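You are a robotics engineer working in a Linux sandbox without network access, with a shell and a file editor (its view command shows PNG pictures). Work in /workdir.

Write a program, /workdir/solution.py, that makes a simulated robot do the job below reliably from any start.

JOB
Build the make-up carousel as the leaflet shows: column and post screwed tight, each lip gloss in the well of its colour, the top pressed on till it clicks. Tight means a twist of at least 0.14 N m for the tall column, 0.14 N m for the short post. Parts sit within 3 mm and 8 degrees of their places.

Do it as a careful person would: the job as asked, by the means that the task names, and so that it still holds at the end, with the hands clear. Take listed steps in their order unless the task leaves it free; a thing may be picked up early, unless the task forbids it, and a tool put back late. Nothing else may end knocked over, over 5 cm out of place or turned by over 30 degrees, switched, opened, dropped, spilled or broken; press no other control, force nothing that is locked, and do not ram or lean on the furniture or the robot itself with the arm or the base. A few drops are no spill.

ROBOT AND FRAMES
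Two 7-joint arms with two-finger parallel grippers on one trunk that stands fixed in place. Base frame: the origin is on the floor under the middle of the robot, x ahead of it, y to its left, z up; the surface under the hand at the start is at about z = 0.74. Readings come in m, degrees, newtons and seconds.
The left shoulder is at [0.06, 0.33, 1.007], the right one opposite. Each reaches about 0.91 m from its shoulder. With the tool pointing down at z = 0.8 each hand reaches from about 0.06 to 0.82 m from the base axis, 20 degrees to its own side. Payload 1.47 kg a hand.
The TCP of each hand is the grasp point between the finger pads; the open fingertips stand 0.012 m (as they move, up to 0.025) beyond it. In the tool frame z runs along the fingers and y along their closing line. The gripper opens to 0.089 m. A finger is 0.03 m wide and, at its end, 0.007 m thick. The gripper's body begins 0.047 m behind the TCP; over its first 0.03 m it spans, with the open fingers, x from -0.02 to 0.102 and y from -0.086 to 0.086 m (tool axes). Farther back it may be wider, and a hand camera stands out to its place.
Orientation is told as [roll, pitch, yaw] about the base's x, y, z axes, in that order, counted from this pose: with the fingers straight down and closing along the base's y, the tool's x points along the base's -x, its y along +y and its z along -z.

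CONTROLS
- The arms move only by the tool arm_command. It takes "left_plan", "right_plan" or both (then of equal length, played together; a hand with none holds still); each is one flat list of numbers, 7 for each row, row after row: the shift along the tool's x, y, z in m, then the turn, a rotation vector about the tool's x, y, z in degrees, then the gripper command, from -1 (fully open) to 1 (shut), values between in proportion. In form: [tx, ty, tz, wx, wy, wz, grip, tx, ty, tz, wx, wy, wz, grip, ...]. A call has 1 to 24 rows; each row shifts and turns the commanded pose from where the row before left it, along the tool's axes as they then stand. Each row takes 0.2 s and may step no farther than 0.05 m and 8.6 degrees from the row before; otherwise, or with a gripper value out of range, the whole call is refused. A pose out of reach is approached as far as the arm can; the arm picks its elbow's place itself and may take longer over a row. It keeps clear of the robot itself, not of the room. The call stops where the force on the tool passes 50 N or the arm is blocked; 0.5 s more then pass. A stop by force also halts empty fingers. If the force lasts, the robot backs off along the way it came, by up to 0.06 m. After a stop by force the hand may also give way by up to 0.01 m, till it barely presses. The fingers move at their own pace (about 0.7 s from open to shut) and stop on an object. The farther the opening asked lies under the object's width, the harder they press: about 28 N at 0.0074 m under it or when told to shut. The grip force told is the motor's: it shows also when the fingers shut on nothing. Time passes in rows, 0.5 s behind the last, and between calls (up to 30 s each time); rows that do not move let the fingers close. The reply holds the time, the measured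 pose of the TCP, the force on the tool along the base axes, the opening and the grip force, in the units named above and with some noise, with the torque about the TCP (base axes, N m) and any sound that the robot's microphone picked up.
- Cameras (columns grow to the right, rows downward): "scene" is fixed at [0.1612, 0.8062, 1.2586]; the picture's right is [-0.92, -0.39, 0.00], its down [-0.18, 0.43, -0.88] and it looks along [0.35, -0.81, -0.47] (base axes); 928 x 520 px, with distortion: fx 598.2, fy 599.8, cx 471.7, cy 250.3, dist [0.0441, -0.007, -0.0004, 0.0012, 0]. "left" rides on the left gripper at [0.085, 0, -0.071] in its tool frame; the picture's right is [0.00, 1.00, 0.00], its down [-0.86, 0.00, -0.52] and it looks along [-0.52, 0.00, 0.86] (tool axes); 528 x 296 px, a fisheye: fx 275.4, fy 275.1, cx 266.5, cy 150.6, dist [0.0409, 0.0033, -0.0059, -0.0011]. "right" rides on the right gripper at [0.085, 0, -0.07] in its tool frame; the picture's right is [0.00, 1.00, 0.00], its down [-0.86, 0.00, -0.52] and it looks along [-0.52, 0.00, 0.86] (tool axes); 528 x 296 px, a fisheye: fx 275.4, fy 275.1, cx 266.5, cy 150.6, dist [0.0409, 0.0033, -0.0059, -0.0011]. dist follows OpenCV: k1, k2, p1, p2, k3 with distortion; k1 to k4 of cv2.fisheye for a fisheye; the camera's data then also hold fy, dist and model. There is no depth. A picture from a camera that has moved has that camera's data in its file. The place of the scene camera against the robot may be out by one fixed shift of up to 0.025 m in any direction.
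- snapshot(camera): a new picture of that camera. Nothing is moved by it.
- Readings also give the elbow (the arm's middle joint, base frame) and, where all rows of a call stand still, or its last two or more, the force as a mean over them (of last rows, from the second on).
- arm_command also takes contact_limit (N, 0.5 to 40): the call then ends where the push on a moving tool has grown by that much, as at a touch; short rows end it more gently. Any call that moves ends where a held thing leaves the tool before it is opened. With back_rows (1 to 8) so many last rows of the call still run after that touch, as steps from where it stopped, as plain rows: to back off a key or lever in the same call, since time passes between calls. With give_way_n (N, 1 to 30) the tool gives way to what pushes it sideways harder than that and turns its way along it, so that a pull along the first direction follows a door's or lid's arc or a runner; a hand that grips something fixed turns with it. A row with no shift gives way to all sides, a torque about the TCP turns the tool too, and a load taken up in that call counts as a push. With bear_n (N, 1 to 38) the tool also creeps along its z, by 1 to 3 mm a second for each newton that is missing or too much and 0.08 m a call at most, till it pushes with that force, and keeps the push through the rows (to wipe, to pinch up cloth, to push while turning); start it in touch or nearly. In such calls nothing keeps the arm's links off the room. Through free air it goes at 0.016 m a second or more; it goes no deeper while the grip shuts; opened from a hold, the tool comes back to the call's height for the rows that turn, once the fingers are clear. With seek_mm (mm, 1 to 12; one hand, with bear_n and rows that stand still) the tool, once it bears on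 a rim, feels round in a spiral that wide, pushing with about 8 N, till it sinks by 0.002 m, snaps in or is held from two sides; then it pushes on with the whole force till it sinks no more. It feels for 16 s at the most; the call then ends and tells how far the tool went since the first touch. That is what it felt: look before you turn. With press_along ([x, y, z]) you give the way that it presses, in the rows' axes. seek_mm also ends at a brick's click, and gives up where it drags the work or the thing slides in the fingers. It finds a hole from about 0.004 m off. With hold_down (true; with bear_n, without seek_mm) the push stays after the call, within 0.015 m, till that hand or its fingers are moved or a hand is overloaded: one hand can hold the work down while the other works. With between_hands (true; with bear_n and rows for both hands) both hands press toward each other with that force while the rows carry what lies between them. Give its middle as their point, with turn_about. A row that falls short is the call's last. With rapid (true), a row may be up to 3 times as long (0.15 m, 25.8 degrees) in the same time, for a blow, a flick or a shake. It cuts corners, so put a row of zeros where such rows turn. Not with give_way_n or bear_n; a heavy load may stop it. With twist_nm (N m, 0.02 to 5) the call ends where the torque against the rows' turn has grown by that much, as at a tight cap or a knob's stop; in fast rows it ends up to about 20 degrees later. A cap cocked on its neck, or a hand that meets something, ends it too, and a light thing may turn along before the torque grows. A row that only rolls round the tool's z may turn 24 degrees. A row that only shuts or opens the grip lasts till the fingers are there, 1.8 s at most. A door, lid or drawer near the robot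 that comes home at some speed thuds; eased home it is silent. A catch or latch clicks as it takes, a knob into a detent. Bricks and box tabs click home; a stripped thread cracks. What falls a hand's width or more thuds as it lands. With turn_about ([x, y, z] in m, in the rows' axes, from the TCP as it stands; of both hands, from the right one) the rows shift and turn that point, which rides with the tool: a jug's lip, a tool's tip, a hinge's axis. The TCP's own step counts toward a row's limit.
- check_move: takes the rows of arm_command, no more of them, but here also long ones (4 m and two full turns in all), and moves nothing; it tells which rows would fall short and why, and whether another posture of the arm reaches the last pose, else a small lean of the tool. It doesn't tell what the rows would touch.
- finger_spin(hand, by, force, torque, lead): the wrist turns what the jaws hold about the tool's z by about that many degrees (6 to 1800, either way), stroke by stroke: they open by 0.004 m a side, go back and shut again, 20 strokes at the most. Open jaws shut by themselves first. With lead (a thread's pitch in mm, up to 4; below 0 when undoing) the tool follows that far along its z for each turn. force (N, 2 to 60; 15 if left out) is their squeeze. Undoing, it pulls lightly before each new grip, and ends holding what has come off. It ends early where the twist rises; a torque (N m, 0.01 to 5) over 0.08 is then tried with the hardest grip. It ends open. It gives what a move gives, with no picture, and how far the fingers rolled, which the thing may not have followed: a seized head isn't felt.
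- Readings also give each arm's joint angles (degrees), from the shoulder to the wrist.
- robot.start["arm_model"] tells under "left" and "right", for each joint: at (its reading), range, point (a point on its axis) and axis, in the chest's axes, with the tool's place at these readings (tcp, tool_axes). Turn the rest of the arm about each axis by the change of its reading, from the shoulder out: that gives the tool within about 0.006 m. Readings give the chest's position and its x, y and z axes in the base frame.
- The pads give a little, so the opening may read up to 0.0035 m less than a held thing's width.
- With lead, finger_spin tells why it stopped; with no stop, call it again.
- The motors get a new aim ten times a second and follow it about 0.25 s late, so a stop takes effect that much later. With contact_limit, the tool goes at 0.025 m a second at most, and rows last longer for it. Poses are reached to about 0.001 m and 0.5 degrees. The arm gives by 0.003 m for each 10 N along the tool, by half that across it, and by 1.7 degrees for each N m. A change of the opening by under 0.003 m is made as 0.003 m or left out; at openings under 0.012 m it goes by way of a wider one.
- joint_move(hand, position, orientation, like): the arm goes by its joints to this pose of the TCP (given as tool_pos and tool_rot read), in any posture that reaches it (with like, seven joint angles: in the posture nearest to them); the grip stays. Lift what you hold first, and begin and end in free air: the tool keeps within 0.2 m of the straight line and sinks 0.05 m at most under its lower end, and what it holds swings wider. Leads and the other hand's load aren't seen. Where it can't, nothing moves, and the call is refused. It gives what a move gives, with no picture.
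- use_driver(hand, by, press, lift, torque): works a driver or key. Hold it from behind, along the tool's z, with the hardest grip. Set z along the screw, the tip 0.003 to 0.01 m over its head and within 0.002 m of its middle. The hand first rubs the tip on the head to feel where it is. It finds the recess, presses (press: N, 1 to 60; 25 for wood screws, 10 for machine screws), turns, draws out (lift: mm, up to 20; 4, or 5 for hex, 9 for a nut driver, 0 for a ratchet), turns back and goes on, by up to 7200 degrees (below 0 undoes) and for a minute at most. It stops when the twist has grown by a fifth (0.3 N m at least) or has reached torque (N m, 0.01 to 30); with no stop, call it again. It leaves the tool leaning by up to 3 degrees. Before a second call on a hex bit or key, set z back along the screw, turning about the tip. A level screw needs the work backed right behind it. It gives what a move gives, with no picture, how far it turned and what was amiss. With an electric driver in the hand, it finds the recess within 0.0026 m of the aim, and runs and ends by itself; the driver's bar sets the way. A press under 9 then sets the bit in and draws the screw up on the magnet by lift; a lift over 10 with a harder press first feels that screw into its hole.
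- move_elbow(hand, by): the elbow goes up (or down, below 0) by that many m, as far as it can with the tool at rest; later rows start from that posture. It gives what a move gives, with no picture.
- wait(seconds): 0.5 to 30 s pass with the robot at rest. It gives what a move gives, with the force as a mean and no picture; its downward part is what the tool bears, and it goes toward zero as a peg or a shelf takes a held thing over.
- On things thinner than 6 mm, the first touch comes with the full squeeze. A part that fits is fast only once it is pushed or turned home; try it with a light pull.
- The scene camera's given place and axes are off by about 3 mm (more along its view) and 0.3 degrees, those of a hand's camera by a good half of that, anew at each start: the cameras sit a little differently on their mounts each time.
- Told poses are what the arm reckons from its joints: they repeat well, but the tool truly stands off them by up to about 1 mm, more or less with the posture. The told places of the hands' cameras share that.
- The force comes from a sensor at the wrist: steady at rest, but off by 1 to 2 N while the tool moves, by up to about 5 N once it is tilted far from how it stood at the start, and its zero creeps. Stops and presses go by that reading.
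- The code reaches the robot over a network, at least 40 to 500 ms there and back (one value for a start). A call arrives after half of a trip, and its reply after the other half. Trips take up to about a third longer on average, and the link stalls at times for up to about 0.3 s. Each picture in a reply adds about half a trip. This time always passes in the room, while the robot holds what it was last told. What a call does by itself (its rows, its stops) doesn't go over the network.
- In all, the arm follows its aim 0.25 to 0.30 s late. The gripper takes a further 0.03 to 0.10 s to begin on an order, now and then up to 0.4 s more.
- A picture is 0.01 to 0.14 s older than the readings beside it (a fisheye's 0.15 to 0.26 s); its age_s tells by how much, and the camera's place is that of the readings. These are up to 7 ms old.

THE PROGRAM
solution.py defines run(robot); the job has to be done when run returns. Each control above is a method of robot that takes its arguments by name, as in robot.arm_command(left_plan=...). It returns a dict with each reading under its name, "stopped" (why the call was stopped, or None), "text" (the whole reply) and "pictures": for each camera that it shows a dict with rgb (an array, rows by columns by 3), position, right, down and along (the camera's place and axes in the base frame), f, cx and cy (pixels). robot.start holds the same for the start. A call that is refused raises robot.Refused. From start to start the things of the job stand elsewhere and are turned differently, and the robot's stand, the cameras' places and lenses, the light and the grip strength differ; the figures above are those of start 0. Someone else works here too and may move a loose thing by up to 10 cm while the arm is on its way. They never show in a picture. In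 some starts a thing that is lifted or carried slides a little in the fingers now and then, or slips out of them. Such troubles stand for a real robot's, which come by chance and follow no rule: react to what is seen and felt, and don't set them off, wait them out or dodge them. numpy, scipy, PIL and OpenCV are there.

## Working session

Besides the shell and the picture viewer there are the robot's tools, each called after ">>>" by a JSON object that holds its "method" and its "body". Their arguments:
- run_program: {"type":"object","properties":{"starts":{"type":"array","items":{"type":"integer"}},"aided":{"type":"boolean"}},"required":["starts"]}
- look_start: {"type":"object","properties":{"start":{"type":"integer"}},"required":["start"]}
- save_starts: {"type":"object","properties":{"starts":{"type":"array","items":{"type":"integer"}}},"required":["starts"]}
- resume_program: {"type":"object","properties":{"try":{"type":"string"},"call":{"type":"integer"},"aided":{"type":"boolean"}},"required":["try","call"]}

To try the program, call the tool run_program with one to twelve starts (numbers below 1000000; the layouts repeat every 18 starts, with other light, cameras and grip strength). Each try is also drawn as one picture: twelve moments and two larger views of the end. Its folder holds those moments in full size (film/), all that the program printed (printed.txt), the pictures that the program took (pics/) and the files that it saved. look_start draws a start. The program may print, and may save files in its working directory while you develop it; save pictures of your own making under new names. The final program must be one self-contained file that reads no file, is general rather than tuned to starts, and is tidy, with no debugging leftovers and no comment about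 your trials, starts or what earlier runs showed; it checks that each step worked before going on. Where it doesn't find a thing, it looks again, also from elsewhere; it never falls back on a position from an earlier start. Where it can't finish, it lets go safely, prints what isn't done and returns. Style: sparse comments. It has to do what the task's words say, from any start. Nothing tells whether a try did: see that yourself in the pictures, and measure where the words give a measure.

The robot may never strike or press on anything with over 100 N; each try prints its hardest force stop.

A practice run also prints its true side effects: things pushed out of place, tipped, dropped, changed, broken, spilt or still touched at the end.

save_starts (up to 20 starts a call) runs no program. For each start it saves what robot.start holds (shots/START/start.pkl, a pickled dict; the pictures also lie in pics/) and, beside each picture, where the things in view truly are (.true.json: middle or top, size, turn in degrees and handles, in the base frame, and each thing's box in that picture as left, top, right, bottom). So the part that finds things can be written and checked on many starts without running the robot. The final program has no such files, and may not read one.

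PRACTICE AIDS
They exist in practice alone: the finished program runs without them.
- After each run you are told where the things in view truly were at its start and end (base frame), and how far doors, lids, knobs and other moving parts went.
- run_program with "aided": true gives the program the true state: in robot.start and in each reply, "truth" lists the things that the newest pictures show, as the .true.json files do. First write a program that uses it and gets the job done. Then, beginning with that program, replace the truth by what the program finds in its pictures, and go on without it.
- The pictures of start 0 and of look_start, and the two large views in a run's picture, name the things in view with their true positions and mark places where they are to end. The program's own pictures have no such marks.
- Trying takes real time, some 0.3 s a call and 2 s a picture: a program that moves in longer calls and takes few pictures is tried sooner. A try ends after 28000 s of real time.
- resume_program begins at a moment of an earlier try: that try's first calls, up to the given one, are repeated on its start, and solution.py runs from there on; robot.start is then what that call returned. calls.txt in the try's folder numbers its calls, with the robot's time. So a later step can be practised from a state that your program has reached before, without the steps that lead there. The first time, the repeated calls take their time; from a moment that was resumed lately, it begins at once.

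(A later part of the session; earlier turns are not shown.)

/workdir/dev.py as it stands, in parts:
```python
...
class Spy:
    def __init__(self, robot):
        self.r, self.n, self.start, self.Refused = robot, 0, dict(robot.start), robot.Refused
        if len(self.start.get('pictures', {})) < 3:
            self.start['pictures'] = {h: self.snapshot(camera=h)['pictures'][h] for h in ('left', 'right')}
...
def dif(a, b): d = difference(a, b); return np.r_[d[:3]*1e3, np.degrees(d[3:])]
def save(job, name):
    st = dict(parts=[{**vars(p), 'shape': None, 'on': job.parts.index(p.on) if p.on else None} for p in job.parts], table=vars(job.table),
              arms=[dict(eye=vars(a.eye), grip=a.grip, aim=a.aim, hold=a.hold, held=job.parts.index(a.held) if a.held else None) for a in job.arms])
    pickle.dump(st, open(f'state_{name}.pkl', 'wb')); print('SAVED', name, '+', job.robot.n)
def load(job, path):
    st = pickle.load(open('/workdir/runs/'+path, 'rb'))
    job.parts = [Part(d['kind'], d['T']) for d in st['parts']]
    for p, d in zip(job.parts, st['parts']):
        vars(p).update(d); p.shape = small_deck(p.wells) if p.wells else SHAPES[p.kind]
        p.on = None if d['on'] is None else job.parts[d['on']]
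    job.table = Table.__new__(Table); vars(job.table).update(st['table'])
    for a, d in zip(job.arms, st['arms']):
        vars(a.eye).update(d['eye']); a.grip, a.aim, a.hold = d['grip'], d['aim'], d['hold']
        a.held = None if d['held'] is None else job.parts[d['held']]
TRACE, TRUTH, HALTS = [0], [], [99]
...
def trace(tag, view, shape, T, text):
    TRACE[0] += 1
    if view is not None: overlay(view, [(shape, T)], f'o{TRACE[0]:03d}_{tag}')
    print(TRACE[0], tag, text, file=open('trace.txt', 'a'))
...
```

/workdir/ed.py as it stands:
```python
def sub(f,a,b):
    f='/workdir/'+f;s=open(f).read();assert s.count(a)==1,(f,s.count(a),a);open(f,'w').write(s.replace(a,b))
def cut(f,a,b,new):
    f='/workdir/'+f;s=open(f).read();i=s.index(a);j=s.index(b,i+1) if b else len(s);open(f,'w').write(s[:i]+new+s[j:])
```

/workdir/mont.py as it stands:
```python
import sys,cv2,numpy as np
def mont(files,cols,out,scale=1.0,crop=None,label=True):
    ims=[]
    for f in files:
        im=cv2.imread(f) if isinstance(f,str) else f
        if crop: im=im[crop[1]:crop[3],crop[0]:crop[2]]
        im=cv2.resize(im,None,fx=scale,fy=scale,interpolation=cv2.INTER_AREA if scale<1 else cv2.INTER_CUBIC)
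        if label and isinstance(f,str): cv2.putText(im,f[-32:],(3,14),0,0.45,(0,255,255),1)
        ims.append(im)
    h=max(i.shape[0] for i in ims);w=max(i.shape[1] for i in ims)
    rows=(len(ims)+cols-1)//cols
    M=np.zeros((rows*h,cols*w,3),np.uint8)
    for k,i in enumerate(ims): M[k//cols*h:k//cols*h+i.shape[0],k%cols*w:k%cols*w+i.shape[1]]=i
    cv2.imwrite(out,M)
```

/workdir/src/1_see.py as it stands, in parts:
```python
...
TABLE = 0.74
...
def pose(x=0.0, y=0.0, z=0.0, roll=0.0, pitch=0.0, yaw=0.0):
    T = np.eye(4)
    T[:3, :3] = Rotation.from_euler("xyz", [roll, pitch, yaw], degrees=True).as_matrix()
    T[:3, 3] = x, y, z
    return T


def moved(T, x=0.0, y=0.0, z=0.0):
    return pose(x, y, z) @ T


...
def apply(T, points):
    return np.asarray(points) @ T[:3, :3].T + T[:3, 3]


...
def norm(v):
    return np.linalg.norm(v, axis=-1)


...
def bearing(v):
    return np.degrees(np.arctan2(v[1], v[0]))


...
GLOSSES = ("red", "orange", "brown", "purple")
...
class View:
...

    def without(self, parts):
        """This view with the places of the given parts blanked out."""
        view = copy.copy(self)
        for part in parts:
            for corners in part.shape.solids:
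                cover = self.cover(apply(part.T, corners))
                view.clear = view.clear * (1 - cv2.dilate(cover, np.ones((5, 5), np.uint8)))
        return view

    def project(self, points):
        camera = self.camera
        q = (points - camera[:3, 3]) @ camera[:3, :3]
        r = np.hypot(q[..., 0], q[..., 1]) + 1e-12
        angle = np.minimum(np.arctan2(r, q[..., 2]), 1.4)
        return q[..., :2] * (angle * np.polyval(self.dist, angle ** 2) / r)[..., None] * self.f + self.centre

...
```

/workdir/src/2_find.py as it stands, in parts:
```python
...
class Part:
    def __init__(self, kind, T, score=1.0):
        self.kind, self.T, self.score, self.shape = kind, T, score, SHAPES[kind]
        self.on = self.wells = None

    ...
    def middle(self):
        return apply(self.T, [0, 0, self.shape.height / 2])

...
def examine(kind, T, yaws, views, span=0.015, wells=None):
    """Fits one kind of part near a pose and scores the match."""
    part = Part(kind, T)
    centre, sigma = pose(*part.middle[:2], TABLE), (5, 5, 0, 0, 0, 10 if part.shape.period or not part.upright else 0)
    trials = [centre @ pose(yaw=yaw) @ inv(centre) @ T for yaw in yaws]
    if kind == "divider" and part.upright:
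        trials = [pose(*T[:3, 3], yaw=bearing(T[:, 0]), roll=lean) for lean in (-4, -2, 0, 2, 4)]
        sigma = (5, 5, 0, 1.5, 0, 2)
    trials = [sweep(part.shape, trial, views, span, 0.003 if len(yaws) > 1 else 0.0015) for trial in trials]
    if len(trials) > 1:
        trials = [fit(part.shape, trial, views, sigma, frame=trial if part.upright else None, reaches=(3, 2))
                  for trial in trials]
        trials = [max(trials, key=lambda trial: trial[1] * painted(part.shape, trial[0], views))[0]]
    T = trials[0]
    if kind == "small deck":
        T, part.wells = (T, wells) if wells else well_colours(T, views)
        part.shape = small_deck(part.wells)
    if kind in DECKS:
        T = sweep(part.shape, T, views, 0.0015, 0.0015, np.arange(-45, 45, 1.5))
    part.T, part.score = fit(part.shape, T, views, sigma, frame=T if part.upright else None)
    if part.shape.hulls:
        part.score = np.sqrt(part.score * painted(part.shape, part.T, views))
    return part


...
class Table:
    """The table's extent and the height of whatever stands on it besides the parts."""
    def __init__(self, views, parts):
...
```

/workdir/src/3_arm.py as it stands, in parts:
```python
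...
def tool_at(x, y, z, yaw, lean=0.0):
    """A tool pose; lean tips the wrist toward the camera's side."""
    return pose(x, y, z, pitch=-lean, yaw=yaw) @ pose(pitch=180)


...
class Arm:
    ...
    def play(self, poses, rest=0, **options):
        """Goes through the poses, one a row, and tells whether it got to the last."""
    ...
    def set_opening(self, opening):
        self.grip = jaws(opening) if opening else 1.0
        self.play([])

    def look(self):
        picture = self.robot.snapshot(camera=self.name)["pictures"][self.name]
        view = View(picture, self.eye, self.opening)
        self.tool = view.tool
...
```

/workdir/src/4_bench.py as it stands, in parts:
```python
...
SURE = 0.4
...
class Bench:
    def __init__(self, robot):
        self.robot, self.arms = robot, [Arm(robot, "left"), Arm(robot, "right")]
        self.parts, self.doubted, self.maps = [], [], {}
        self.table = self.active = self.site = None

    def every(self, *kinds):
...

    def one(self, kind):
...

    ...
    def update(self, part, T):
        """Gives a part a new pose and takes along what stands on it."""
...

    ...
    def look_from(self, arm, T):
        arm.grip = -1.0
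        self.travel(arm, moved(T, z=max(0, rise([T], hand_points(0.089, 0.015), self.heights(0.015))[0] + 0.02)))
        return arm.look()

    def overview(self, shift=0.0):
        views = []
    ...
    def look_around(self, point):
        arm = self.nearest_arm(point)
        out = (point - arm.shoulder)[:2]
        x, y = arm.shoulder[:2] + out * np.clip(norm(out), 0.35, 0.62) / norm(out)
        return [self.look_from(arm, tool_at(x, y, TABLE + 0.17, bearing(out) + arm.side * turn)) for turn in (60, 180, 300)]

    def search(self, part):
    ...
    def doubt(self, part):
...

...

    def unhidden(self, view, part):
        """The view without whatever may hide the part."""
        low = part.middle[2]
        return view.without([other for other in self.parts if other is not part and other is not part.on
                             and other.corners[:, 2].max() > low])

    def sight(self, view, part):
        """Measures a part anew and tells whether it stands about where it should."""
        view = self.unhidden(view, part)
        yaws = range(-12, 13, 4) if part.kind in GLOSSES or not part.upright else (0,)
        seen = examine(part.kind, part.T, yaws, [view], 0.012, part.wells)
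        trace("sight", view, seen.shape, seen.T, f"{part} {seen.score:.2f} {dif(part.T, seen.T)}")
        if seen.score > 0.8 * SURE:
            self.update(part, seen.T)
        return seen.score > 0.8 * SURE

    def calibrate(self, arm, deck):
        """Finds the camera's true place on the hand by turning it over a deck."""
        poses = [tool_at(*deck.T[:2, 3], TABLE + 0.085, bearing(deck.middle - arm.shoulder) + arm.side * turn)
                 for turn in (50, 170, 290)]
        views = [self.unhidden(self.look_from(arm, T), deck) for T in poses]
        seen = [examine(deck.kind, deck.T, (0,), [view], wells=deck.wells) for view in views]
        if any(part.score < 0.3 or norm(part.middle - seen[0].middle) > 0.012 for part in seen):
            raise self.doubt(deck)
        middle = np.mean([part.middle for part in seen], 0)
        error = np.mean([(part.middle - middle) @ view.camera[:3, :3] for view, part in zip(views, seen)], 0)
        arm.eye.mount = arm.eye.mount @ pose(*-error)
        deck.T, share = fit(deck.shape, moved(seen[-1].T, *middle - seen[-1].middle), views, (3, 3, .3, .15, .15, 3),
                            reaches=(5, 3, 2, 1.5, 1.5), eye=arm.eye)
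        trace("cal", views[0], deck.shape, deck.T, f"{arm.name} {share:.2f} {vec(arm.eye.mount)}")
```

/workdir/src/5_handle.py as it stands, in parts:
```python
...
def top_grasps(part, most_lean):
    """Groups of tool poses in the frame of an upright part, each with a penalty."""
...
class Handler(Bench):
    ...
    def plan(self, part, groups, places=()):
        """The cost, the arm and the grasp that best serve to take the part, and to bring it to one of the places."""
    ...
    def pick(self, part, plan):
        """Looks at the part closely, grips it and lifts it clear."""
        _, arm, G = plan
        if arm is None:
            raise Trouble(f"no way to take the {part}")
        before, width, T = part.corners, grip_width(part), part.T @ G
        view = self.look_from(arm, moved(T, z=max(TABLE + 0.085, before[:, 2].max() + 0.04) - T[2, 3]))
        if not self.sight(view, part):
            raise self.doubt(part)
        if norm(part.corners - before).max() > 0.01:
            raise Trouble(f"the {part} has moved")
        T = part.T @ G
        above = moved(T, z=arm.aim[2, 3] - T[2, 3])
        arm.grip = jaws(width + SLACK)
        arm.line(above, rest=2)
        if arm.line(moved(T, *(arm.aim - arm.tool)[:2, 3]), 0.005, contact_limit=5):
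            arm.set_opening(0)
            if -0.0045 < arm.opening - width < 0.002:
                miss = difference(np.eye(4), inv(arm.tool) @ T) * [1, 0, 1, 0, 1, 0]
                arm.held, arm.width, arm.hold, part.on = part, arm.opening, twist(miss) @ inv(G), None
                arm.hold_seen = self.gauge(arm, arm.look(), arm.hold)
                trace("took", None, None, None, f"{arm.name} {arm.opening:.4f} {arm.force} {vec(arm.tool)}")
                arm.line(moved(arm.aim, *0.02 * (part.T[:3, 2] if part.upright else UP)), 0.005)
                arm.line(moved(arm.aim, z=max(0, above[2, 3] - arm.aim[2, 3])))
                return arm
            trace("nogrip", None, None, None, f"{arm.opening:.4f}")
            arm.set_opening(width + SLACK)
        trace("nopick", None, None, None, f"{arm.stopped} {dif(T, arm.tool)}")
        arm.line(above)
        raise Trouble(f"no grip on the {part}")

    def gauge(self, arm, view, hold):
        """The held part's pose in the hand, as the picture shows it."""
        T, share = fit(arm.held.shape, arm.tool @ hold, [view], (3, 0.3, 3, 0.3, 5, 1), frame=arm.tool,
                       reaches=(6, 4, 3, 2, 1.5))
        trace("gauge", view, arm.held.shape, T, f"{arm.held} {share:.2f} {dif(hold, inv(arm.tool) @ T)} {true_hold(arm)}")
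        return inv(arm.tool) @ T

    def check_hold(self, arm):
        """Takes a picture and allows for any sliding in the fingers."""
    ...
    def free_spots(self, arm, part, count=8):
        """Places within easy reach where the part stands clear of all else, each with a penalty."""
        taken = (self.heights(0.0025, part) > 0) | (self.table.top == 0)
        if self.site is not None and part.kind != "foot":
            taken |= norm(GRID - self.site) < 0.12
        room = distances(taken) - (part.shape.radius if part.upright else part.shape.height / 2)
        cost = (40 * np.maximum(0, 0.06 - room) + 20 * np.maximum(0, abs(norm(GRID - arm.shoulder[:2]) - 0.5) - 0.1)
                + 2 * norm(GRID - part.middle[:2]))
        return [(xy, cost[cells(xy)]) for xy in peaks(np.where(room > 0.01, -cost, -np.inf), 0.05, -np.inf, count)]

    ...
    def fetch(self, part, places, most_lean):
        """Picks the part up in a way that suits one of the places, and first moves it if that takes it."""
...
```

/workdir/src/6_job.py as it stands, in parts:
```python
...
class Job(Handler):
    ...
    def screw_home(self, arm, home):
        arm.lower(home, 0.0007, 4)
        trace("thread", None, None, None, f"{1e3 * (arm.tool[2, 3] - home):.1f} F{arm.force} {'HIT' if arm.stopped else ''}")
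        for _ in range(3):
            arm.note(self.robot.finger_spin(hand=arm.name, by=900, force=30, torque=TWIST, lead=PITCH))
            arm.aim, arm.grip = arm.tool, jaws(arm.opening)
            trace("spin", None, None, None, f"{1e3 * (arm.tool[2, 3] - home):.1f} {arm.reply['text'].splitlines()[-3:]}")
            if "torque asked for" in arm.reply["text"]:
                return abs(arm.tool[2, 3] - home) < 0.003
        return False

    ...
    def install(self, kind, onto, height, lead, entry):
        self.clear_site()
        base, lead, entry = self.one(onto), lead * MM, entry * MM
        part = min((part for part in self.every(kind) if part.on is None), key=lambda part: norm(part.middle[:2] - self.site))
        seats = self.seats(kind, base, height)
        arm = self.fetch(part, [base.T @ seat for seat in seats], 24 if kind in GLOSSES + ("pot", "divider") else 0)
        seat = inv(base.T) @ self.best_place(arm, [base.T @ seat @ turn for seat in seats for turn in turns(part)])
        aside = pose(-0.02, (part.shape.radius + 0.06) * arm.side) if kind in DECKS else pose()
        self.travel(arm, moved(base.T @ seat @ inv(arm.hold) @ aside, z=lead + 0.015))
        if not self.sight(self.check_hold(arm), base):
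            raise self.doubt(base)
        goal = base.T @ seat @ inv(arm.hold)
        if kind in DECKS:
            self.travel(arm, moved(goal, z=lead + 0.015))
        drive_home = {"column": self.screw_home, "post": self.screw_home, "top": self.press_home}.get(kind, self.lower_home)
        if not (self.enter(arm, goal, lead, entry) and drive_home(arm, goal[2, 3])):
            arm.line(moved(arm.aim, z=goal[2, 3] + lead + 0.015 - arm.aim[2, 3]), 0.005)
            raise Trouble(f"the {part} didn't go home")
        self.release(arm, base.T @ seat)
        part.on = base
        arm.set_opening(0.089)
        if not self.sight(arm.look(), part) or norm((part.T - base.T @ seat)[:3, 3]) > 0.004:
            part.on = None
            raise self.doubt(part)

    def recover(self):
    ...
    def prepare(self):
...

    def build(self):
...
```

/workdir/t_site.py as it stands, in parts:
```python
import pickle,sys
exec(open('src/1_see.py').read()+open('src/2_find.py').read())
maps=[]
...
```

```bash
cd /workdir && cut -c1-170 runs/020_start0/trace.txt; ls runs/020_start0 | grep -v ^o0 | tr '\n' ' '
```

```text
1 cal right 0.68 [ 0.4  2.7 -0.5  0.1  0.1  0.1]
2 cal left 0.91 [ 0.1  0.3 -1.3 -0.  -0.  -0. ]
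3 site [572.5 -85. ] 2.4
4 sight ring 1.00 [ 0.8 -0.6  0.  -0.   0.  -0. ]
5 gauge ring 1.00 [ 0.3  0.  -1.3 -0.  -0.1  0. ] true [-0.1 -0.2 -0.6]
6 took left 0.0336 [ 0.3 -0.4  2.5] [ 515.   -83.3  765.2 -179.9    0.2   45.1]
7 gauge ring 1.00 [ 0.1  0.  -0.1 -0.   0.1  0. ] true [0.2 0.4 0.2]
8 down True [ 0.1 -0.9  0.  -0.   0.   0.1] [ 0.4 -0.1  0.2] [655.  397.5 740.    0.    0.    0. ]
9 sight foot 0.84 [ 2.   0.5 -0.  -0.   0.   0. ]
10 gauge foot 0.80 [-0.3  0.5 -0.  -0.2 -0.2 -0. ] true [ 0.1 -0.1 -0.1]
11 took right 0.0152 [-0.2  0.1 -0.1] [ 654.2  -97.9  792.4 -179.7    0.1   89.9]
12 gauge foot 0.77 [ 0.1  0.1 -0.  -0.1  0.1  0.1] true [-0.4 -0.7  0. ]
13 down True [ 0.4 -0.7 -0.1 -0.1  0.  -0.2] [ 0.3  0.2 -4.6] [572.5 -85.  740.    0.    0.   30. ]
14 sight foot 0.84 [ 0.4 -0.4 -0.   0.   0.   0. ]
SAVED 0 + 67
15 sight ring 1.00 [0.9 0.3 0.  0.  0.  0. ]
16 gauge ring 1.00 [ 1.2  0.  -1.1 -0.  -0.  -0. ] true [ 0.8 -0.4 -0.1]
17 took left 0.0336 [ 0.8 -0.1  0.1] [ 731.2   42.1  767.6 -179.6   -8.   -29.9]
18 gauge ring 1.00 [ 0.2 -0.  -0.1  0.   0.4  0. ] true [0.5 0.2 0.5]
19 down True [ 0.  -0.6 -0.2 -0.   0.1  0.1] [ 0.5 -0.4  0.1] [560. 430. 740.   0.   0.   0.]
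20 sight ring 1.00 [ 0.  -0.3  0.   0.   0.   0. ]
21 gauge ring 1.00 [ 1.   0.1 -1.2 -0.  -0.   0. ] true [ 0.4 -0.  -0.5]
22 took left 0.0336 [ 0.2 -0.2 -0.3] [ 559.9  428.9  765.1 -179.8    0.2  -14.8]
23 gauge ring 1.00 [ 0.2  0.  -0.1  0.   0.1  0. ] true [0.8 0.3 0.4]
24 sight foot 0.87 [-0.3 -0.4  0.   0.   0.   0. ]
25 try 0.0 0.0 at[-0.2  0.3] z30.9 F[ 0.1 -0.2 -0.1] 
26 home 0.1 F[-0.7  0.8  3.2] 
27 sight ring 0.77 [ 0.1 -0.1  0.   0.   0.   0. ]
SAVED 1 + 103
28 sight large deck 0.89 [-0.   0.1  0.   0.  -0.   0. ]
29 gauge large deck 0.83 [ 0.2  0.2 -0.2 -0.  -0.1  0.1] true [ 0.3 -0.2  0.1]
30 took left 0.0280 [ 0.2  0.1 -0.2] [ 479.8  119.7  773.5 -179.9    0.2  -80. ]
31 gauge large deck 0.81 [ 0.  -0.   0.1 -0.1  0.1  0. ] true [0.3 0.2 0.7]
32 sight foot 0.82 [ 0.6 -0.2  0.  -0.  -0.  -0. ]
33 try 0.0 0.0 at[-0.3 -0.2] z22.5 F[ 0.6 -0.3 -1.5] 
34 home 0.0 F[-1.3  1.2  2.9] 
35 sight large deck 0.87 [-0.4 -0.1  0.   0.   0.  -0.3]
SAVED 2 + 125
36 sight column 0.60 [ 1.4 -1.  -0.  -0.   0.   0. ]
37 gauge column 0.32 [ 0.4  1.  -1.5 -0.5  0.9  0. ] 
38 took right 0.0248 [0.1 0.  0.3] [ 514.4 -424.   821.2 -179.7   -0.4   60.3]
39 gauge column 0.58 [ 0.4 -0.  -0.4 -0.  -1.4 -0.1] 
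40 sight large deck 0.85 [ 0.1  0.5 -0.   0.   0.   0. ]
41 try 0.0 0.0 at[ 0.5 -0.4] z6.7 F[ 0.1  0.1 -0.8] 
42 thread 5.9 F[1.  0.7 0.6] HIT
43 spin 1.8 ['chest axes: [[1.0, 0.0, 0.0], [0.0, 1.0, 0.0], [0.0, 0.0, 1.0]]', 'fingers rolled: 900.0', 'strokes: 6']
44 spin 0.4 ['fingers rolled: 533.0', 'strokes: 5', 'stopped: the twist at the wrist rose to the torque asked for']
45 sight column 0.75 [-0.6  1.  -0.   0.   0.  -0. ]
SAVED 3 + 150
46 sight divider 0.81 [-2.3  0.7  0.   0.   4.   0.1]
47 gauge divider 0.82 [-1.6 -0.1  1.4  0.1 -0.6  0.3] true [ 0.6 -0.   0.2]
48 took left 0.0028 [ 0.2  0.  -0.3] [537.2 270.2 799.4 175.9   0.  -89.9]
49 gauge divider 1.00 [ 0.1  0.  -0.1 -0.  -0.4 -0. ] true [ 0.9 -0.1  0.4]
50 sight large deck 0.81 [ 0.1 -0.4  0.   0.   0.  -6.9]
51 try 0.0 0.0 at[0.3 0.2] z4.8 F[ 0.3 -0.1 -0.4] 
52 home -0.8 F[-0.3  0.2  2.1] 
53 sight divider 0.00 [-4.5 -9.   0.   2.4  3.2  0. ]
Trying again: the divider isn't where it should be.
SAVED trouble53 + 173
54 search divider []
55 search divider []
56 search divider []
Trying again: the divider is nowhere to be seen.
SAVED trouble56 + 217
calls.txt film film.png log.txt pics printed.txt solution.py state_0.pkl state_1.pkl state_2.pkl state_3.pkl state_trouble53.pkl state_trouble56.pkl trace.txt 
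```

```bash
cd /workdir && python3 -c "
from mont import mont
import glob
mont([glob.glob('runs/020_start0/o%03d*'%i)[0] for i in (37,39,45,47,50,53)],3,'v/a.png',.6)"
```

```text
(no output)
```

View /workdir/v/a.png

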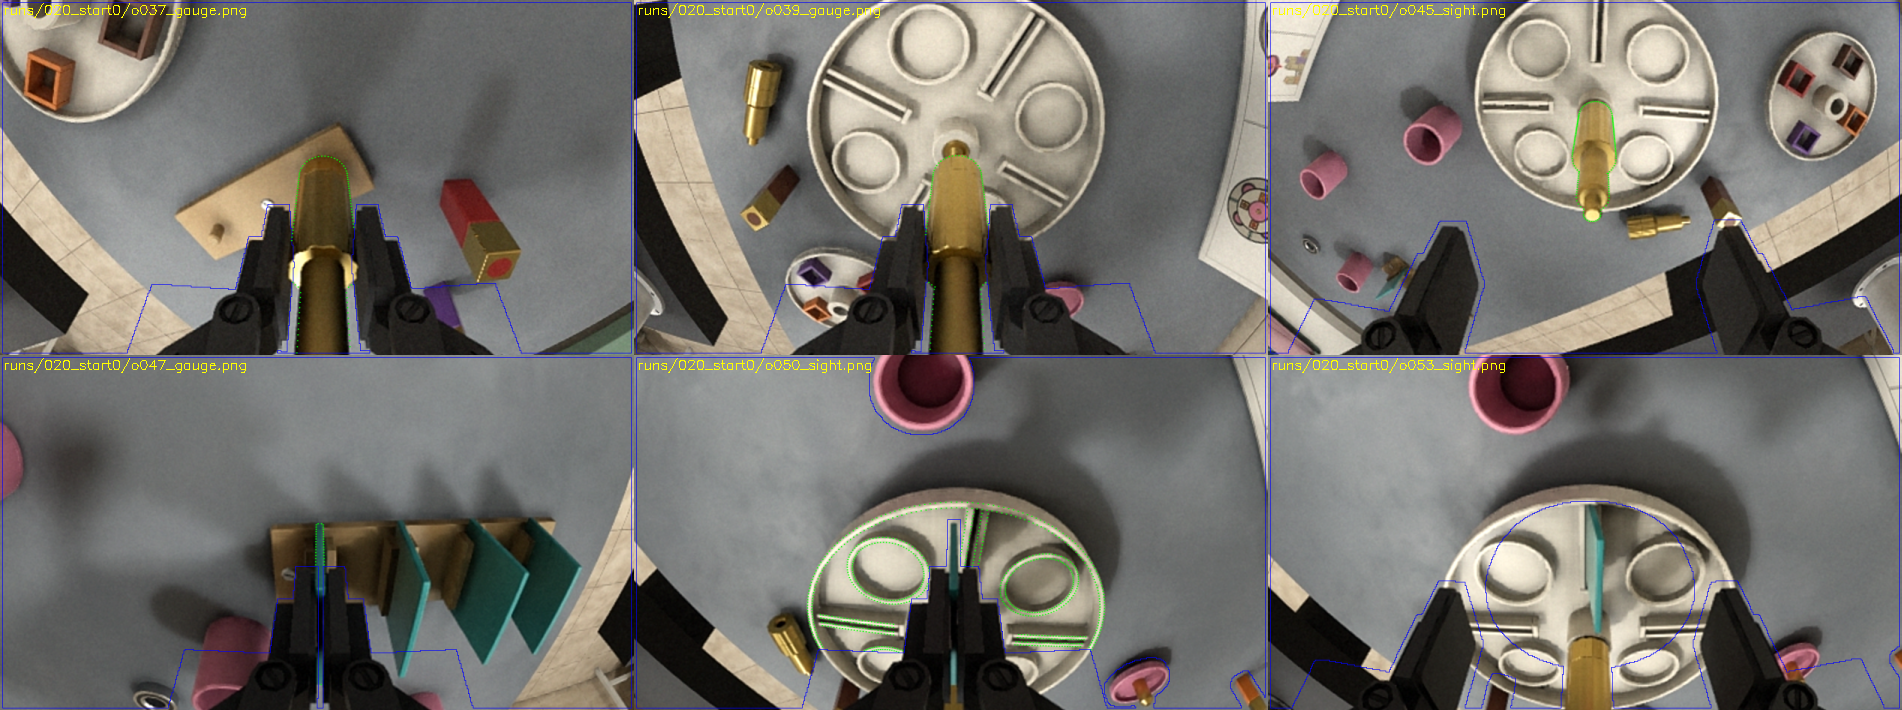

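```bash
cd /workdir && python3 - <<'EOF'
from ed import *
cut('src/1_see.py','    def without(','    def project(','''    def without(self, parts, above=TABLE):
        """This view with whatever of the parts stands higher than a level blanked out."""
        view = copy.copy(self)
        for corners in (apply(part.T, corners) for part in parts for corners in part.shape.solids):
            if corners[:, 2].max() > above:
                cover = self.cover(np.maximum(corners, [-np.inf, -np.inf, above]))
                view.clear = view.clear * (1 - cv2.dilate(cover, np.ones((5, 5), np.uint8)))
        return view

''')
cut('src/4_bench.py','    def unhidden(','    def sight(','''    def unhidden(self, view, part):
        """The view without whatever may hide the part."""
        return view.without([other for other in self.parts if other is not part and other is not part.on], part.middle[2])

''')
sub('src/2_find.py','for lean in (-4, -2, 0, 2, 4)]','for lean in range(-6, 7, 2)]')
sub('src/5_handle.py','40 * np.maximum(0, 0.06 - room)','40 * np.maximum(0, 0.045 - room)')
sub('src/6_job.py','''        part = min((part for part in self.every(kind) if part.on is None), key=lambda part: norm(part.middle[:2] - self.site))
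        seats = self.seats(kind, base, height)
        arm = self.fetch(part, [base.T @ seat for seat in seats], 24 if kind in GLOSSES + ("pot", "divider") else 0)
''','''        seats, lean = self.seats(kind, base, height), 24 if kind in GLOSSES + ("pot", "divider") else 0
        part = min((part for part in self.every(kind) if part.on is None),
                   key=lambda part: min(self.plan(part, top_grasps(part, lean))[0], 9) + 3 * norm(part.middle[:2] - self.site))
        arm = self.fetch(part, [base.T @ seat for seat in seats], lean)
''')
sub('src/6_job.py','''        if not self.sight(arm.look(), part) or norm((part.T - base.T @ seat)[:3, 3]) > 0.004:
            part.on = None
            raise self.doubt(part)
''','''        self.confirm(part, [arm.look()])

    def confirm(self, part, views):
        """Makes sure that a mounted part is seen in its seat, from elsewhere if need be."""
        for view in itertools.chain(views, self.look_around(part.middle)):
            seen = self.measure(view, part)
            if seen and norm((seen.T - part.T)[:3, 3]) < 0.004:
                return
        part.on = None
        raise self.doubt(part)
''')
cut('src/4_bench.py','    def sight(','    def calibrate(','''    def measure(self, view, part):
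        """The part as the view shows it, if it stands about where it should."""
        view = self.unhidden(view, part)
        yaws = range(-12, 13, 4) if part.kind in GLOSSES or not part.upright else (0,)
        seen = examine(part.kind, part.T, yaws, [view], 0.012, part.wells)
        trace("sight", view, seen.shape, seen.T, f"{part} {seen.score:.2f} {dif(part.T, seen.T)}")
        return seen if seen.score > 0.8 * SURE else None

    def sight(self, view, part):
        seen = self.measure(view, part)
        if not seen:
            raise self.doubt(part)
        self.update(part, seen.T)

''')
sub('src/4_bench.py','''        return [self.look_from(arm, tool_at(x, y, TABLE + 0.17, bearing(out) + arm.side * turn)) for turn in (60, 180, 300)]
''','''        for turn in (60, 180, 300):
            yield self.look_from(arm, tool_at(x, y, TABLE + 0.17, bearing(out) + arm.side * turn))
''')
sub('src/5_handle.py','''        if not self.sight(view, part):
            raise self.doubt(part)
''','''        self.sight(view, part)
''')
sub('src/6_job.py','''            arm.grip = -1.0
            arm.play([])
            if not self.sight(arm.look(), foot):
                raise self.doubt(foot)
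''','''            arm.set_opening(0.089)
            self.sight(arm.look(), foot)
''')
sub('src/6_job.py','''        if not self.sight(self.check_hold(arm), base):
            raise self.doubt(base)
''','''        self.sight(self.check_hold(arm), base)
''')
sub('src/6_job.py',"{arm.reply['text'].splitlines()[-3:]}","{arm.reply['text'][arm.reply['text'].find('fingers rolled'):]!r}")
sub('dev.py','''held=job.parts.index(a.held) if a.held else None) for a in job.arms])''','''width=a.width, hold_seen=a.hold_seen, held=job.parts.index(a.held) if a.held else None) for a in job.arms], site=job.site, doubted=[job.parts.index(p) for p in job.doubted])''')
sub('dev.py','''    job.table = Table.__new__''','''    job.site = st.get('site', job.one('foot').T[:2, 3]); job.doubted = [job.parts[i] for i in st.get('doubted', [])]
    job.table = Table.__new__''')
sub('dev.py','''        a.held = None if''','''        a.width, a.hold_seen = d.get('width', 0), d.get('hold_seen')
        a.held = None if''')
sub('dev.py','''self.r, self.n, self.start, self.Refused = robot, 0,''','''self.r, self.n, self.start, self.Refused = robot, n,''')
sub('dev.py','def __init__(self, robot):','def __init__(self, robot, n=0):')
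EOF
cat > res.sh <<'EOF'
#!/bin/bash
# res.sh RUN STATE HALTS : build a dev solution that resumes from a saved state; prints the call number
n=$(grep "SAVED $2 +" /workdir/runs/$1/trace.txt | tail -1 | awk '{print $4}')
cat > /workdir/x.py <<EOT
def run(robot):
    b = Job(Spy(robot, $n)); HALTS[0] = ${3:-1}; load(b, '$1/state_$2.pkl')
    try:
        ${4:-b.build()}
    except Halt: pass
EOT
/workdir/build.sh dev.py x.py; echo call $n; wc -l /workdir/runs/$1/calls.txt
EOF
cat > full.sh <<'EOF'
#!/bin/bash
cat > /workdir/x.py <<EOT
def run(robot):
    b = Job(Spy(robot)); HALTS[0] = ${1:-1}
    try:
        b.prepare(); save(b, 0); b.build()
    except Halt: pass
EOT
/workdir/build.sh dev.py x.py
EOF
chmod +x res.sh full.sh; ./res.sh 020_start0 3 0; sed -n '150,152p' runs/020_start0/calls.txt | cut -c1-100;  sed -n '149,151p' runs/020_start0/log.txt | cut -c1-100
```

```text
1393 solution.py
call 150
217 /workdir/runs/020_start0/calls.txt
150 431.7 s snapshot
151 437.1 s arm_command
152 441.4 s arm_command
149 arm_command {'right_plan': 1} 431.2 [0.5736, -0.0862, 0.9493] [-1.9, -0.8, 144.7] [0.2, 0.4, -0.
150 snapshot {'camera': 'right'}
151 arm_command {'right_plan': 20} 437.1 [0.4197, -0.66, 1.0495] [0.2, 0.4, -110.3] [0.2, -0.1, -0.1
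```

>>> {"method": "resume_program", "body": {"try": "020_start0", "call": 150, "aided": true}}

```text
start 0: the program ran to its end; ended at 607 s after 95 calls; force stops 0; side effects: ut car divider3 is still touched; picture: runs/021_start0/film.png
truly, at the start (base frame, m): carousel foot middle [0.654, -0.098, 0.773], turned 70.0 degrees; bearing ring middle [0.729, 0.044, 0.744], turned 96.0 degrees; bearing ring middle [0.515, -0.083, 0.744], turned 84.0 degrees; divider middle [0.428, 0.28, 0.768], turned -90.0 degrees; brush pot middle [0.696, 0.21, 0.763], turned 48.0 degrees; divider middle [0.461, 0.28, 0.768], turned -90.0 degrees; brush pot middle [0.637, 0.05, 0.763], turned -124.0 degrees; divider middle [0.5, 0.28, 0.768], turned -90.0 degrees; brush pot middle [0.58, 0.331, 0.763], turned -92.0 degrees; divider middle [0.536, 0.28, 0.768], turned -90.0 degrees; brush pot middle [0.455, 0.426, 0.763], turned -126.0 degrees; lip gloss middle [0.574, -0.476, 0.771], turned -118.0 degrees; lip gloss middle [0.538, -0.555, 0.771], turned -88.0 degrees; lip gloss middle [0.827, -0.445, 0.771], turned 4.0 degrees; lip gloss middle [0.43, -0.131, 0.771], turned 28.0 degrees; large deck middle [0.48, 0.12, 0.754], turned -80.0 degrees
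truly, at the end (base frame, m): carousel foot middle [0.573, -0.086, 0.773], turned 92.0 degrees; bearing ring middle [0.655, 0.397, 0.744], turned 85.0 degrees; divider middle [0.428, 0.28, 0.768], turned -90.0 degrees; brush pot middle [0.696, 0.21, 0.763], turned 48.0 degrees; divider middle [0.461, 0.28, 0.768], turned -90.0 degrees; brush pot middle [0.637, 0.05, 0.763], turned -124.0 degrees; divider middle [0.5, 0.28, 0.768], turned -90.0 degrees; brush pot middle [0.58, 0.331, 0.763], turned -92.0 degrees; divider middle [0.617, -0.025, 0.82], turned 53.0 degrees; brush pot middle [0.455, 0.426, 0.763], turned -126.0 degrees; lip gloss middle [0.574, -0.476, 0.771], turned -118.0 degrees; lip gloss middle [0.538, -0.555, 0.771], turned -88.0 degrees; lip gloss middle [0.827, -0.445, 0.771], turned 4.0 degrees; lip gloss middle [0.43, -0.131, 0.771], turned 28.0 degrees; large deck middle [0.573, -0.086, 0.779], turned -127.0 degrees; small deck middle [0.456, -0.275, 0.754], turned 33.0 degrees
Trying again: the divider didn't go home.
```

```bash
cd /workdir && cut -c1-170 runs/021_start0/trace.txt | head -14; sed -n '12,24p' runs/021_start0/log.txt | cut -c1-200
```

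```text
1 sight divider 0.77 [ 0.6  8.5 -0.  -0.   0.  -0.1]
2 gauge divider 0.87 [ 8.4  0.1  0.2 -0.2  4.4  0.8] true [8.3 0.1 0.2]
3 took left 0.0028 [-2.2 -0.3  0.7] [535.3 278.6 799.1 179.6   0.4 -90.3]
4 gauge divider 1.00 [-0.6 -0.   0.4  0.  -1.  -0.5] true [8.8 0.5 0.4]
5 sight large deck 0.79 [-0.1 -0.3  0.   0.   0.  -6.9]
6 try 0.0 0.0 at[0.5 0.2] z10.6 F[ 0.  -0.4  0.5] HIT
7 try 0.0 0.0 at[0.  0.7] z10.5 F[ 0.2 -0.4  0.6] HIT
8 try 1.3 0.0 at[1.6 0.4] z10.2 F[ 0.3 -0.4  0.4] HIT
9 try 0.7 1.1 at[0.6 1.9] z10.4 F[-0.1 -0.6  0.6] HIT
10 try -0.6 1.1 at[-1.1  1.8] z10.5 F[ 0.2 -0.4  0.8] HIT
11 try -1.3 0.0 at[-1.4  0.5] z10.4 F[ 0.1 -0.3  0.7] HIT
12 try -0.7 -1.1 at[-0.6 -0.3] z10.5 F[-0.1 -0.5  0.7] HIT
13 try 0.7 -1.1 at[ 1. -1.] z10.4 F[ 0.1 -1.   0.6] HIT
14 try 2.6 0.0 at[2.6 0.5] z10.3 F[ 0.  -0.3  0.3] HIT
162 arm_command {'left_plan': 23} 459.0 [0.6101, -0.0214, 0.8504] [0.0, 0.0, -120.4] [0.4, -0.4, -0.7] [0.05, 0.06, 0.0] 0.0028 [30.0, 42.7, 3.7, 74.9, -2.8, 62.4, 93.7]
163 snapshot {'camera': 'left'}
164 arm_command {'left_plan': 4} 461.8 [0.6172, -0.027, 0.8346] [-0.1, -0.3, -126.9] [0.1, -0.5, -0.1] [0.07, 0.01, 0.0] 0.0028 [29.3, 46.1, 4.9, 71.8, -3.7, 62.4, 87.5]
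165 arm_command {'left_plan': 12, 'contact_limit': 4} 464.6 [0.6179, -0.027, 0.8324] [-0.2, -0.3, -126.9] [0.0, -0.4, 0.5] [0.06, -0.01, 0.0] 0.0028 [29.4, 46.5, 4.8, 71.5, -3.7, 62.3, 87.5] stopped i
166 arm_command {'left_plan': 1} 465.9 [0.6176, -0.0266, 0.8346] [-0.2, -0.3, -126.9] [0.1, -0.2, -0.6] [0.04, -0.01, 0.0] 0.0028 [29.3, 46.2, 4.8, 71.6, -3.6, 62.5, 87.5]
167 arm_command {'left_plan': 2} 467.3 [0.6176, -0.0277, 0.8349] [-0.1, -0.3, -126.9] [0.0, -0.7, -0.2] [0.11, -0.01, 0.0] 0.0028 [29.4, 46.3, 4.8, 71.3, -3.6, 62.7, 87.5]
168 arm_command {'left_plan': 2} 468.8 [0.6174, -0.0269, 0.8347] [-0.2, -0.3, -126.9] [0.2, -0.3, 0.0] [0.04, 0.02, 0.01] 0.0028 [29.4, 46.1, 4.8, 71.7, -3.6, 62.5, 87.5]
169 arm_command {'left_plan': 2} 470.2 [0.6176, -0.0279, 0.835] [-0.1, -0.3, -126.9] [0.4, -0.3, -0.1] [0.06, 0.05, 0.0] 0.0028 [29.5, 46.3, 4.8, 71.4, -3.6, 62.6, 87.5]
170 arm_command {'left_plan': 2} 471.7 [0.6167, -0.0269, 0.8342] [-0.2, -0.3, -126.9] [0.2, -0.4, 0.1] [0.05, 0.02, 0.0] 0.0028 [29.4, 46.1, 4.8, 71.8, -3.6, 62.4, 87.5]
171 arm_command {'left_plan': 2} 473.1 [0.6176, -0.0271, 0.8351] [-0.2, -0.3, -126.9] [0.3, -0.5, -0.1] [0.06, 0.03, 0.0] 0.0028 [29.4, 46.2, 4.8, 71.5, -3.5, 62.6, 87.5]
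172 arm_command {'left_plan': 12, 'contact_limit': 4} 476.1 [0.618, -0.0277, 0.8323] [-0.2, -0.3, -126.9] [0.2, -0.4, 0.6] [0.06, 0.01, 0.0] 0.0028 [29.5, 46.5, 4.7, 71.4, -3.6, 62.4, 87.5] stopped in
173 arm_command {'left_plan': 1} 477.4 [0.6183, -0.026, 0.8344] [-0.1, -0.3, -126.9] [0.1, -0.5, -0.6] [0.06, 0.03, 0.0] 0.0028 [29.3, 46.2, 4.7, 71.6, -3.5, 62.5, 87.3]
174 arm_command {'left_plan': 11, 'contact_limit': 4} 480.2 [0.6187, -0.0262, 0.832] [-0.2, -0.3, -126.9] [0.3, -0.4, 0.4] [0.06, 0.03, 0.0] 0.0028 [29.4, 46.5, 4.6, 71.5, -3.5, 62.4, 87.3] stopped in
```

```bash
cd /workdir && python3 -c "
from mont import mont
import glob
mont([glob.glob('runs/021_start0/o001*')[0],glob.glob('runs/020_start0/o046*')[0]],2,'v/a.png',1.5,crop=(300,100,900,500))"
```

```text
(no output)
```

View /workdir/v/a.png

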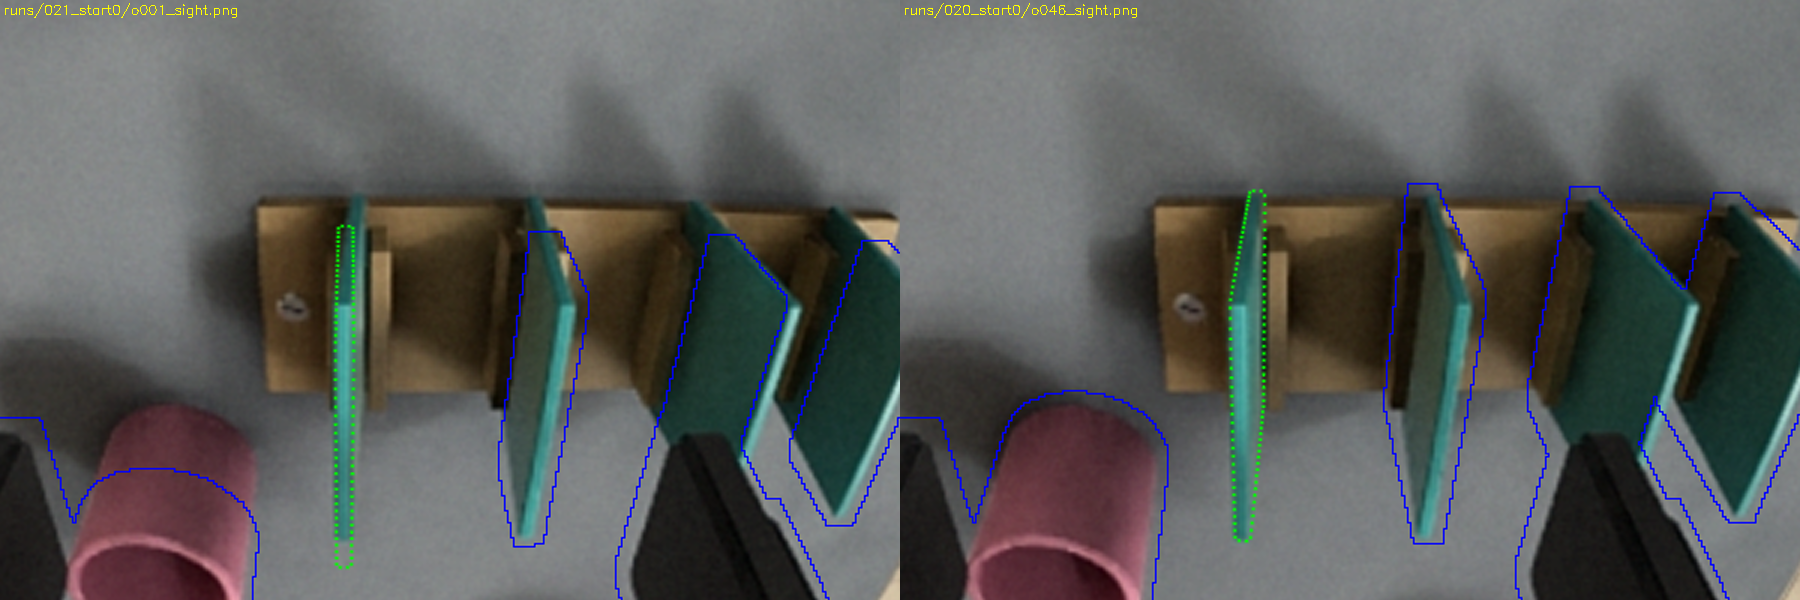

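```bash
cd /workdir && python3 - <<'EOF'
from ed import *
cut('src/4_bench.py','    def measure(','    def calibrate(','''    def measure(self, part, *views):
        """The part as the views show it, if it stands about where it should."""
        views = [self.unhidden(view, part) for view in views]
        yaws = range(-12, 13, 4) if part.kind in GLOSSES or not part.upright else (0,)
        seen = examine(part.kind, part.T, yaws, views, 0.012, part.wells)
        trace("sight", views[0], seen.shape, seen.T, f"{part} {seen.score:.2f} {dif(part.T, seen.T)}")
        return seen if seen.score > 0.8 * SURE else None

    def sight(self, part, *views):
        seen = self.measure(part, *views)
        if not seen:
            raise self.doubt(part)
        self.update(part, seen.T)

''')
sub('src/5_handle.py','''        view = self.look_from(arm, moved(T, z=max(TABLE + 0.085, before[:, 2].max() + 0.04) - T[2, 3]))
        self.sight(view, part)
''','''        above = moved(T, z=max(TABLE + 0.085, before[:, 2].max() + 0.04) - T[2, 3])
        sides = (0.022, -0.022) if part.kind == "divider" else (0,)
        self.sight(part, *[self.look_from(arm, above @ pose(y=side)) for side in sides])
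''')
sub('src/5_handle.py','''                arm.hold_seen = self.gauge(arm, arm.look(), arm.hold)
''','''                view = arm.look()
                seen = self.gauge(arm, view, arm.hold, (5, 0.2, 0.2, 0.2, 0.2, 1))
                if abs(seen - arm.hold)[0, 3] > 0.0025:
                    arm.hold = seen
                arm.hold_seen = self.gauge(arm, view, arm.hold)
''')
sub('src/5_handle.py','def gauge(self, arm, view, hold):','def gauge(self, arm, view, hold, sigma=(3, 0.3, 3, 0.3, 5, 1)):')
sub('src/5_handle.py','''[view], (3, 0.3, 3, 0.3, 5, 1), frame=arm.tool,
                       reaches''','''[view], sigma, frame=arm.tool, reaches''')
sub('src/6_job.py','self.sight(arm.look(), foot)','self.sight(foot, arm.look())')
sub('src/6_job.py','self.sight(self.check_hold(arm), base)','self.sight(base, self.check_hold(arm))')
sub('src/6_job.py','self.measure(view, part)','self.measure(part, view)')
EOF
./res.sh 020_start0 3 0
```

```text
1397 solution.py
call 150
217 /workdir/runs/020_start0/calls.txt
```

>>> {"method": "resume_program", "body": {"try": "020_start0", "call": 150, "aided": true}}

```text
start 0: the program ran to its end; ended at 809 s after 177 calls; force stops 0; side effects: ut car pot3 is still touched; picture: runs/022_start0/film.png
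truly, at the start (base frame, m): carousel foot middle [0.654, -0.098, 0.773], turned 70.0 degrees; bearing ring middle [0.729, 0.044, 0.744], turned 96.0 degrees; bearing ring middle [0.515, -0.083, 0.744], turned 84.0 degrees; divider middle [0.428, 0.28, 0.768], turned -90.0 degrees; brush pot middle [0.696, 0.21, 0.763], turned 48.0 degrees; divider middle [0.461, 0.28, 0.768], turned -90.0 degrees; brush pot middle [0.637, 0.05, 0.763], turned -124.0 degrees; divider middle [0.5, 0.28, 0.768], turned -90.0 degrees; brush pot middle [0.58, 0.331, 0.763], turned -92.0 degrees; divider middle [0.536, 0.28, 0.768], turned -90.0 degrees; brush pot middle [0.455, 0.426, 0.763], turned -126.0 degrees; lip gloss middle [0.574, -0.476, 0.771], turned -118.0 degrees; lip gloss middle [0.538, -0.555, 0.771], turned -88.0 degrees; lip gloss middle [0.827, -0.445, 0.771], turned 4.0 degrees; lip gloss middle [0.43, -0.131, 0.771], turned 28.0 degrees; large deck middle [0.48, 0.12, 0.754], turned -80.0 degrees
truly, at the end (base frame, m): carousel foot middle [0.573, -0.086, 0.773], turned 92.0 degrees; bearing ring middle [0.655, 0.397, 0.744], turned 85.0 degrees; brush pot middle [0.565, -0.025, 0.792], turned -64.0 degrees; divider middle [0.523, -0.046, 0.791], turned 143.0 degrees; brush pot middle [0.512, -0.095, 0.792], turned 154.0 degrees; divider middle [0.533, -0.137, 0.791], turned -127.0 degrees; divider middle [0.611, -0.033, 0.791], turned 53.0 degrees; brush pot middle [0.456, 0.426, 0.794], turned -126.0 degrees; lip gloss middle [0.574, -0.476, 0.771], turned -118.0 degrees; lip gloss middle [0.538, -0.555, 0.771], turned -88.0 degrees; lip gloss middle [0.827, -0.445, 0.771], turned 4.0 degrees; lip gloss middle [0.43, -0.131, 0.771], turned 28.0 degrees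; large deck middle [0.574, -0.086, 0.779], turned -127.0 degrees; small deck middle [0.456, -0.275, 0.754], turned 33.0 degrees; short post middle [0.426, -0.065, 0.753], turned 156.0 degrees
Trying again: no room for the hand with the pot.
```

```bash
cd /workdir && grep -v gauge runs/022_start0/trace.txt | cut -c1-130 | tail -42; grep gauge runs/022_start0/trace.txt | tail -8
```

```text
21 sight divider 0.56 [-1.9  0.9 -0.  -0.  -4.   0. ]
24 took left 0.0028 [-0.1 -0.5  0.1] [ 458.9  271.1  798.2 -176.1    0.3  -90.1]
26 sight large deck 0.86 [ 0.   0.3 -0.   0.   0.   0.5]
27 try 0.0 0.0 at[ 0.3 -0.1] z5.2 F[ 0.3 -0.6 -0.2] 
28 home -1.4 F[-0.1 -0.5  3. ] 
29 sight divider 0.97 [ 5.1 -4.4 -0.   0.4 -0.3  0.1]
30 sight divider 0.90 [13.4 -6.6 -0.1  3.5 -2.6 -0.3]
31 sight divider 0.72 [-2.  -1.4 -0.1 -1.7  1.3  0.3]
SAVED 6 + 228
32 sight divider 0.67 [-1.8  1.9 -0.1 -0.   3.2 -0.4]
35 took right 0.0028 [-1.8  0.8  0.1] [429.1 269.2 798.4 176.8   8.2 -90.9]
37 sight large deck 0.81 [ 0.2  0.4 -0.   0.   0.   0.3]
38 try 0.0 0.0 at[-1.2  0.5] z5.0 F[ 0.5  0.2 -0.3] 
39 home -0.8 F[0.2 0.5 4.4] 
40 sight divider 0.94 [-6.4  4.2 -0.1 -0.1  0.1 -0.5]
41 sight divider 0.91 [ 0.3 -1.5 -0.2 -0.6  0.5 -0.5]
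SAVED 7 + 255
42 sight pot 0.89 [ 1.1 -0.  -0.   0.  -0.  -0. ]
45 took left 0.0392 [ 0.3 -0.9 -0.1] [636.7  46.7 794.1 179.9   0.3 -89.9]
47 sight large deck 0.82 [ 0.  -0.3 -0.   0.  -0.  -0.4]
48 try 0.0 0.0 at[-0.4 -0.3] z3.3 F[ 0.5 -0.9 -0.2] 
49 home -1.3 F[ 0.1 -0.1  2.9] 
50 sight pot 0.83 [ 0.3 -0.4 -0.  -0.  -0.   0. ]
SAVED 8 + 277
51 sight pot 0.95 [ 0.8  0.1 -0.   0.  -0.  -0. ]
54 took left 0.0396 [ 0.2 -0.5  0. ] [ 691.7  207.9  794.2  179.8    0.3 -150. ]
56 sight large deck 0.84 [ 0.5  0.2 -0.  -0.   0.   0.7]
57 try 0.0 0.0 at[-0.2  0. ] z2.9 F[ 0.  -0.6 -0.3] 
58 home -0.8 F[ 1.  -0.8  2.4] 
59 sight pot 0.78 [ 0.6 -0.7  0.  -0.  -0.  -0. ]
SAVED 9 + 297
60 sight pot 0.95 [ 0.1  0.   0.  -0.   0.   0. ]
63 took left 0.0400 [ 0.  -0.5 -0.1] [579.5 328.7 796.2 180.  -16.2  90.1]
65 sight large deck 0.67 [-0.2 -0.2  0.   0.   0.  -0.5]
66 try 0.0 0.0 at[0.6 0. ] z2.2 F[ 0.4 -0.6 -0.2] 
67 home -0.4 F[-0.2  0.2  3.9] 
68 sight pot 0.67 [-0.3 -0.1  0.  -0.  -0.  -0. ]
SAVED 10 + 319
69 sight pot 0.89 [ 0.4 -0.1  0.  -0.   0.   0. ]
72 took left 0.0392 [ 0.3 -0.7 -0.2] [ 455.6  425.5  795.3 -179.7   -8.2   44.9]
Trying again: no room for the hand with the pot.
SAVED trouble72 + 327
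52 gauge pot 0.69 [-0.4 -0.   0.1  0.1 -0.2 -0. ] true [-0.4 -0.4  0.1]
53 gauge pot 0.77 [-1.3  0.1  0.7  0.  -0.8 -0.1] true [-0.4 -0.4  0.1]
55 gauge pot 0.78 [ 0.1 -0.2 -0.1  0.   0.   0.1] true [-0.1 -0.4 -0.5]
61 gauge pot 0.76 [-0.6  0.  -0.1 -0.  -0.2 -0.2] true [-0.6 -0.5 -0.3]
62 gauge pot 0.77 [-0.7  0.  -0.4 -0.1 -0.6 -0.2] true [-0.6 -0.5 -0.3]
64 gauge pot 0.47 [-0.1  0.1  0.2 -0.   0.1  0. ] true [-0.9  0.5 -0.1]
70 gauge pot 0.63 [-0.2  0.2  0.  -0.1 -0.2 -0.3] true [ 0.1 -0.6  0.1]
71 gauge pot 0.67 [-0.7  0.1  0.1 -0.1 -0.8 -0.2] true [ 0.1 -0.6  0.1]
```

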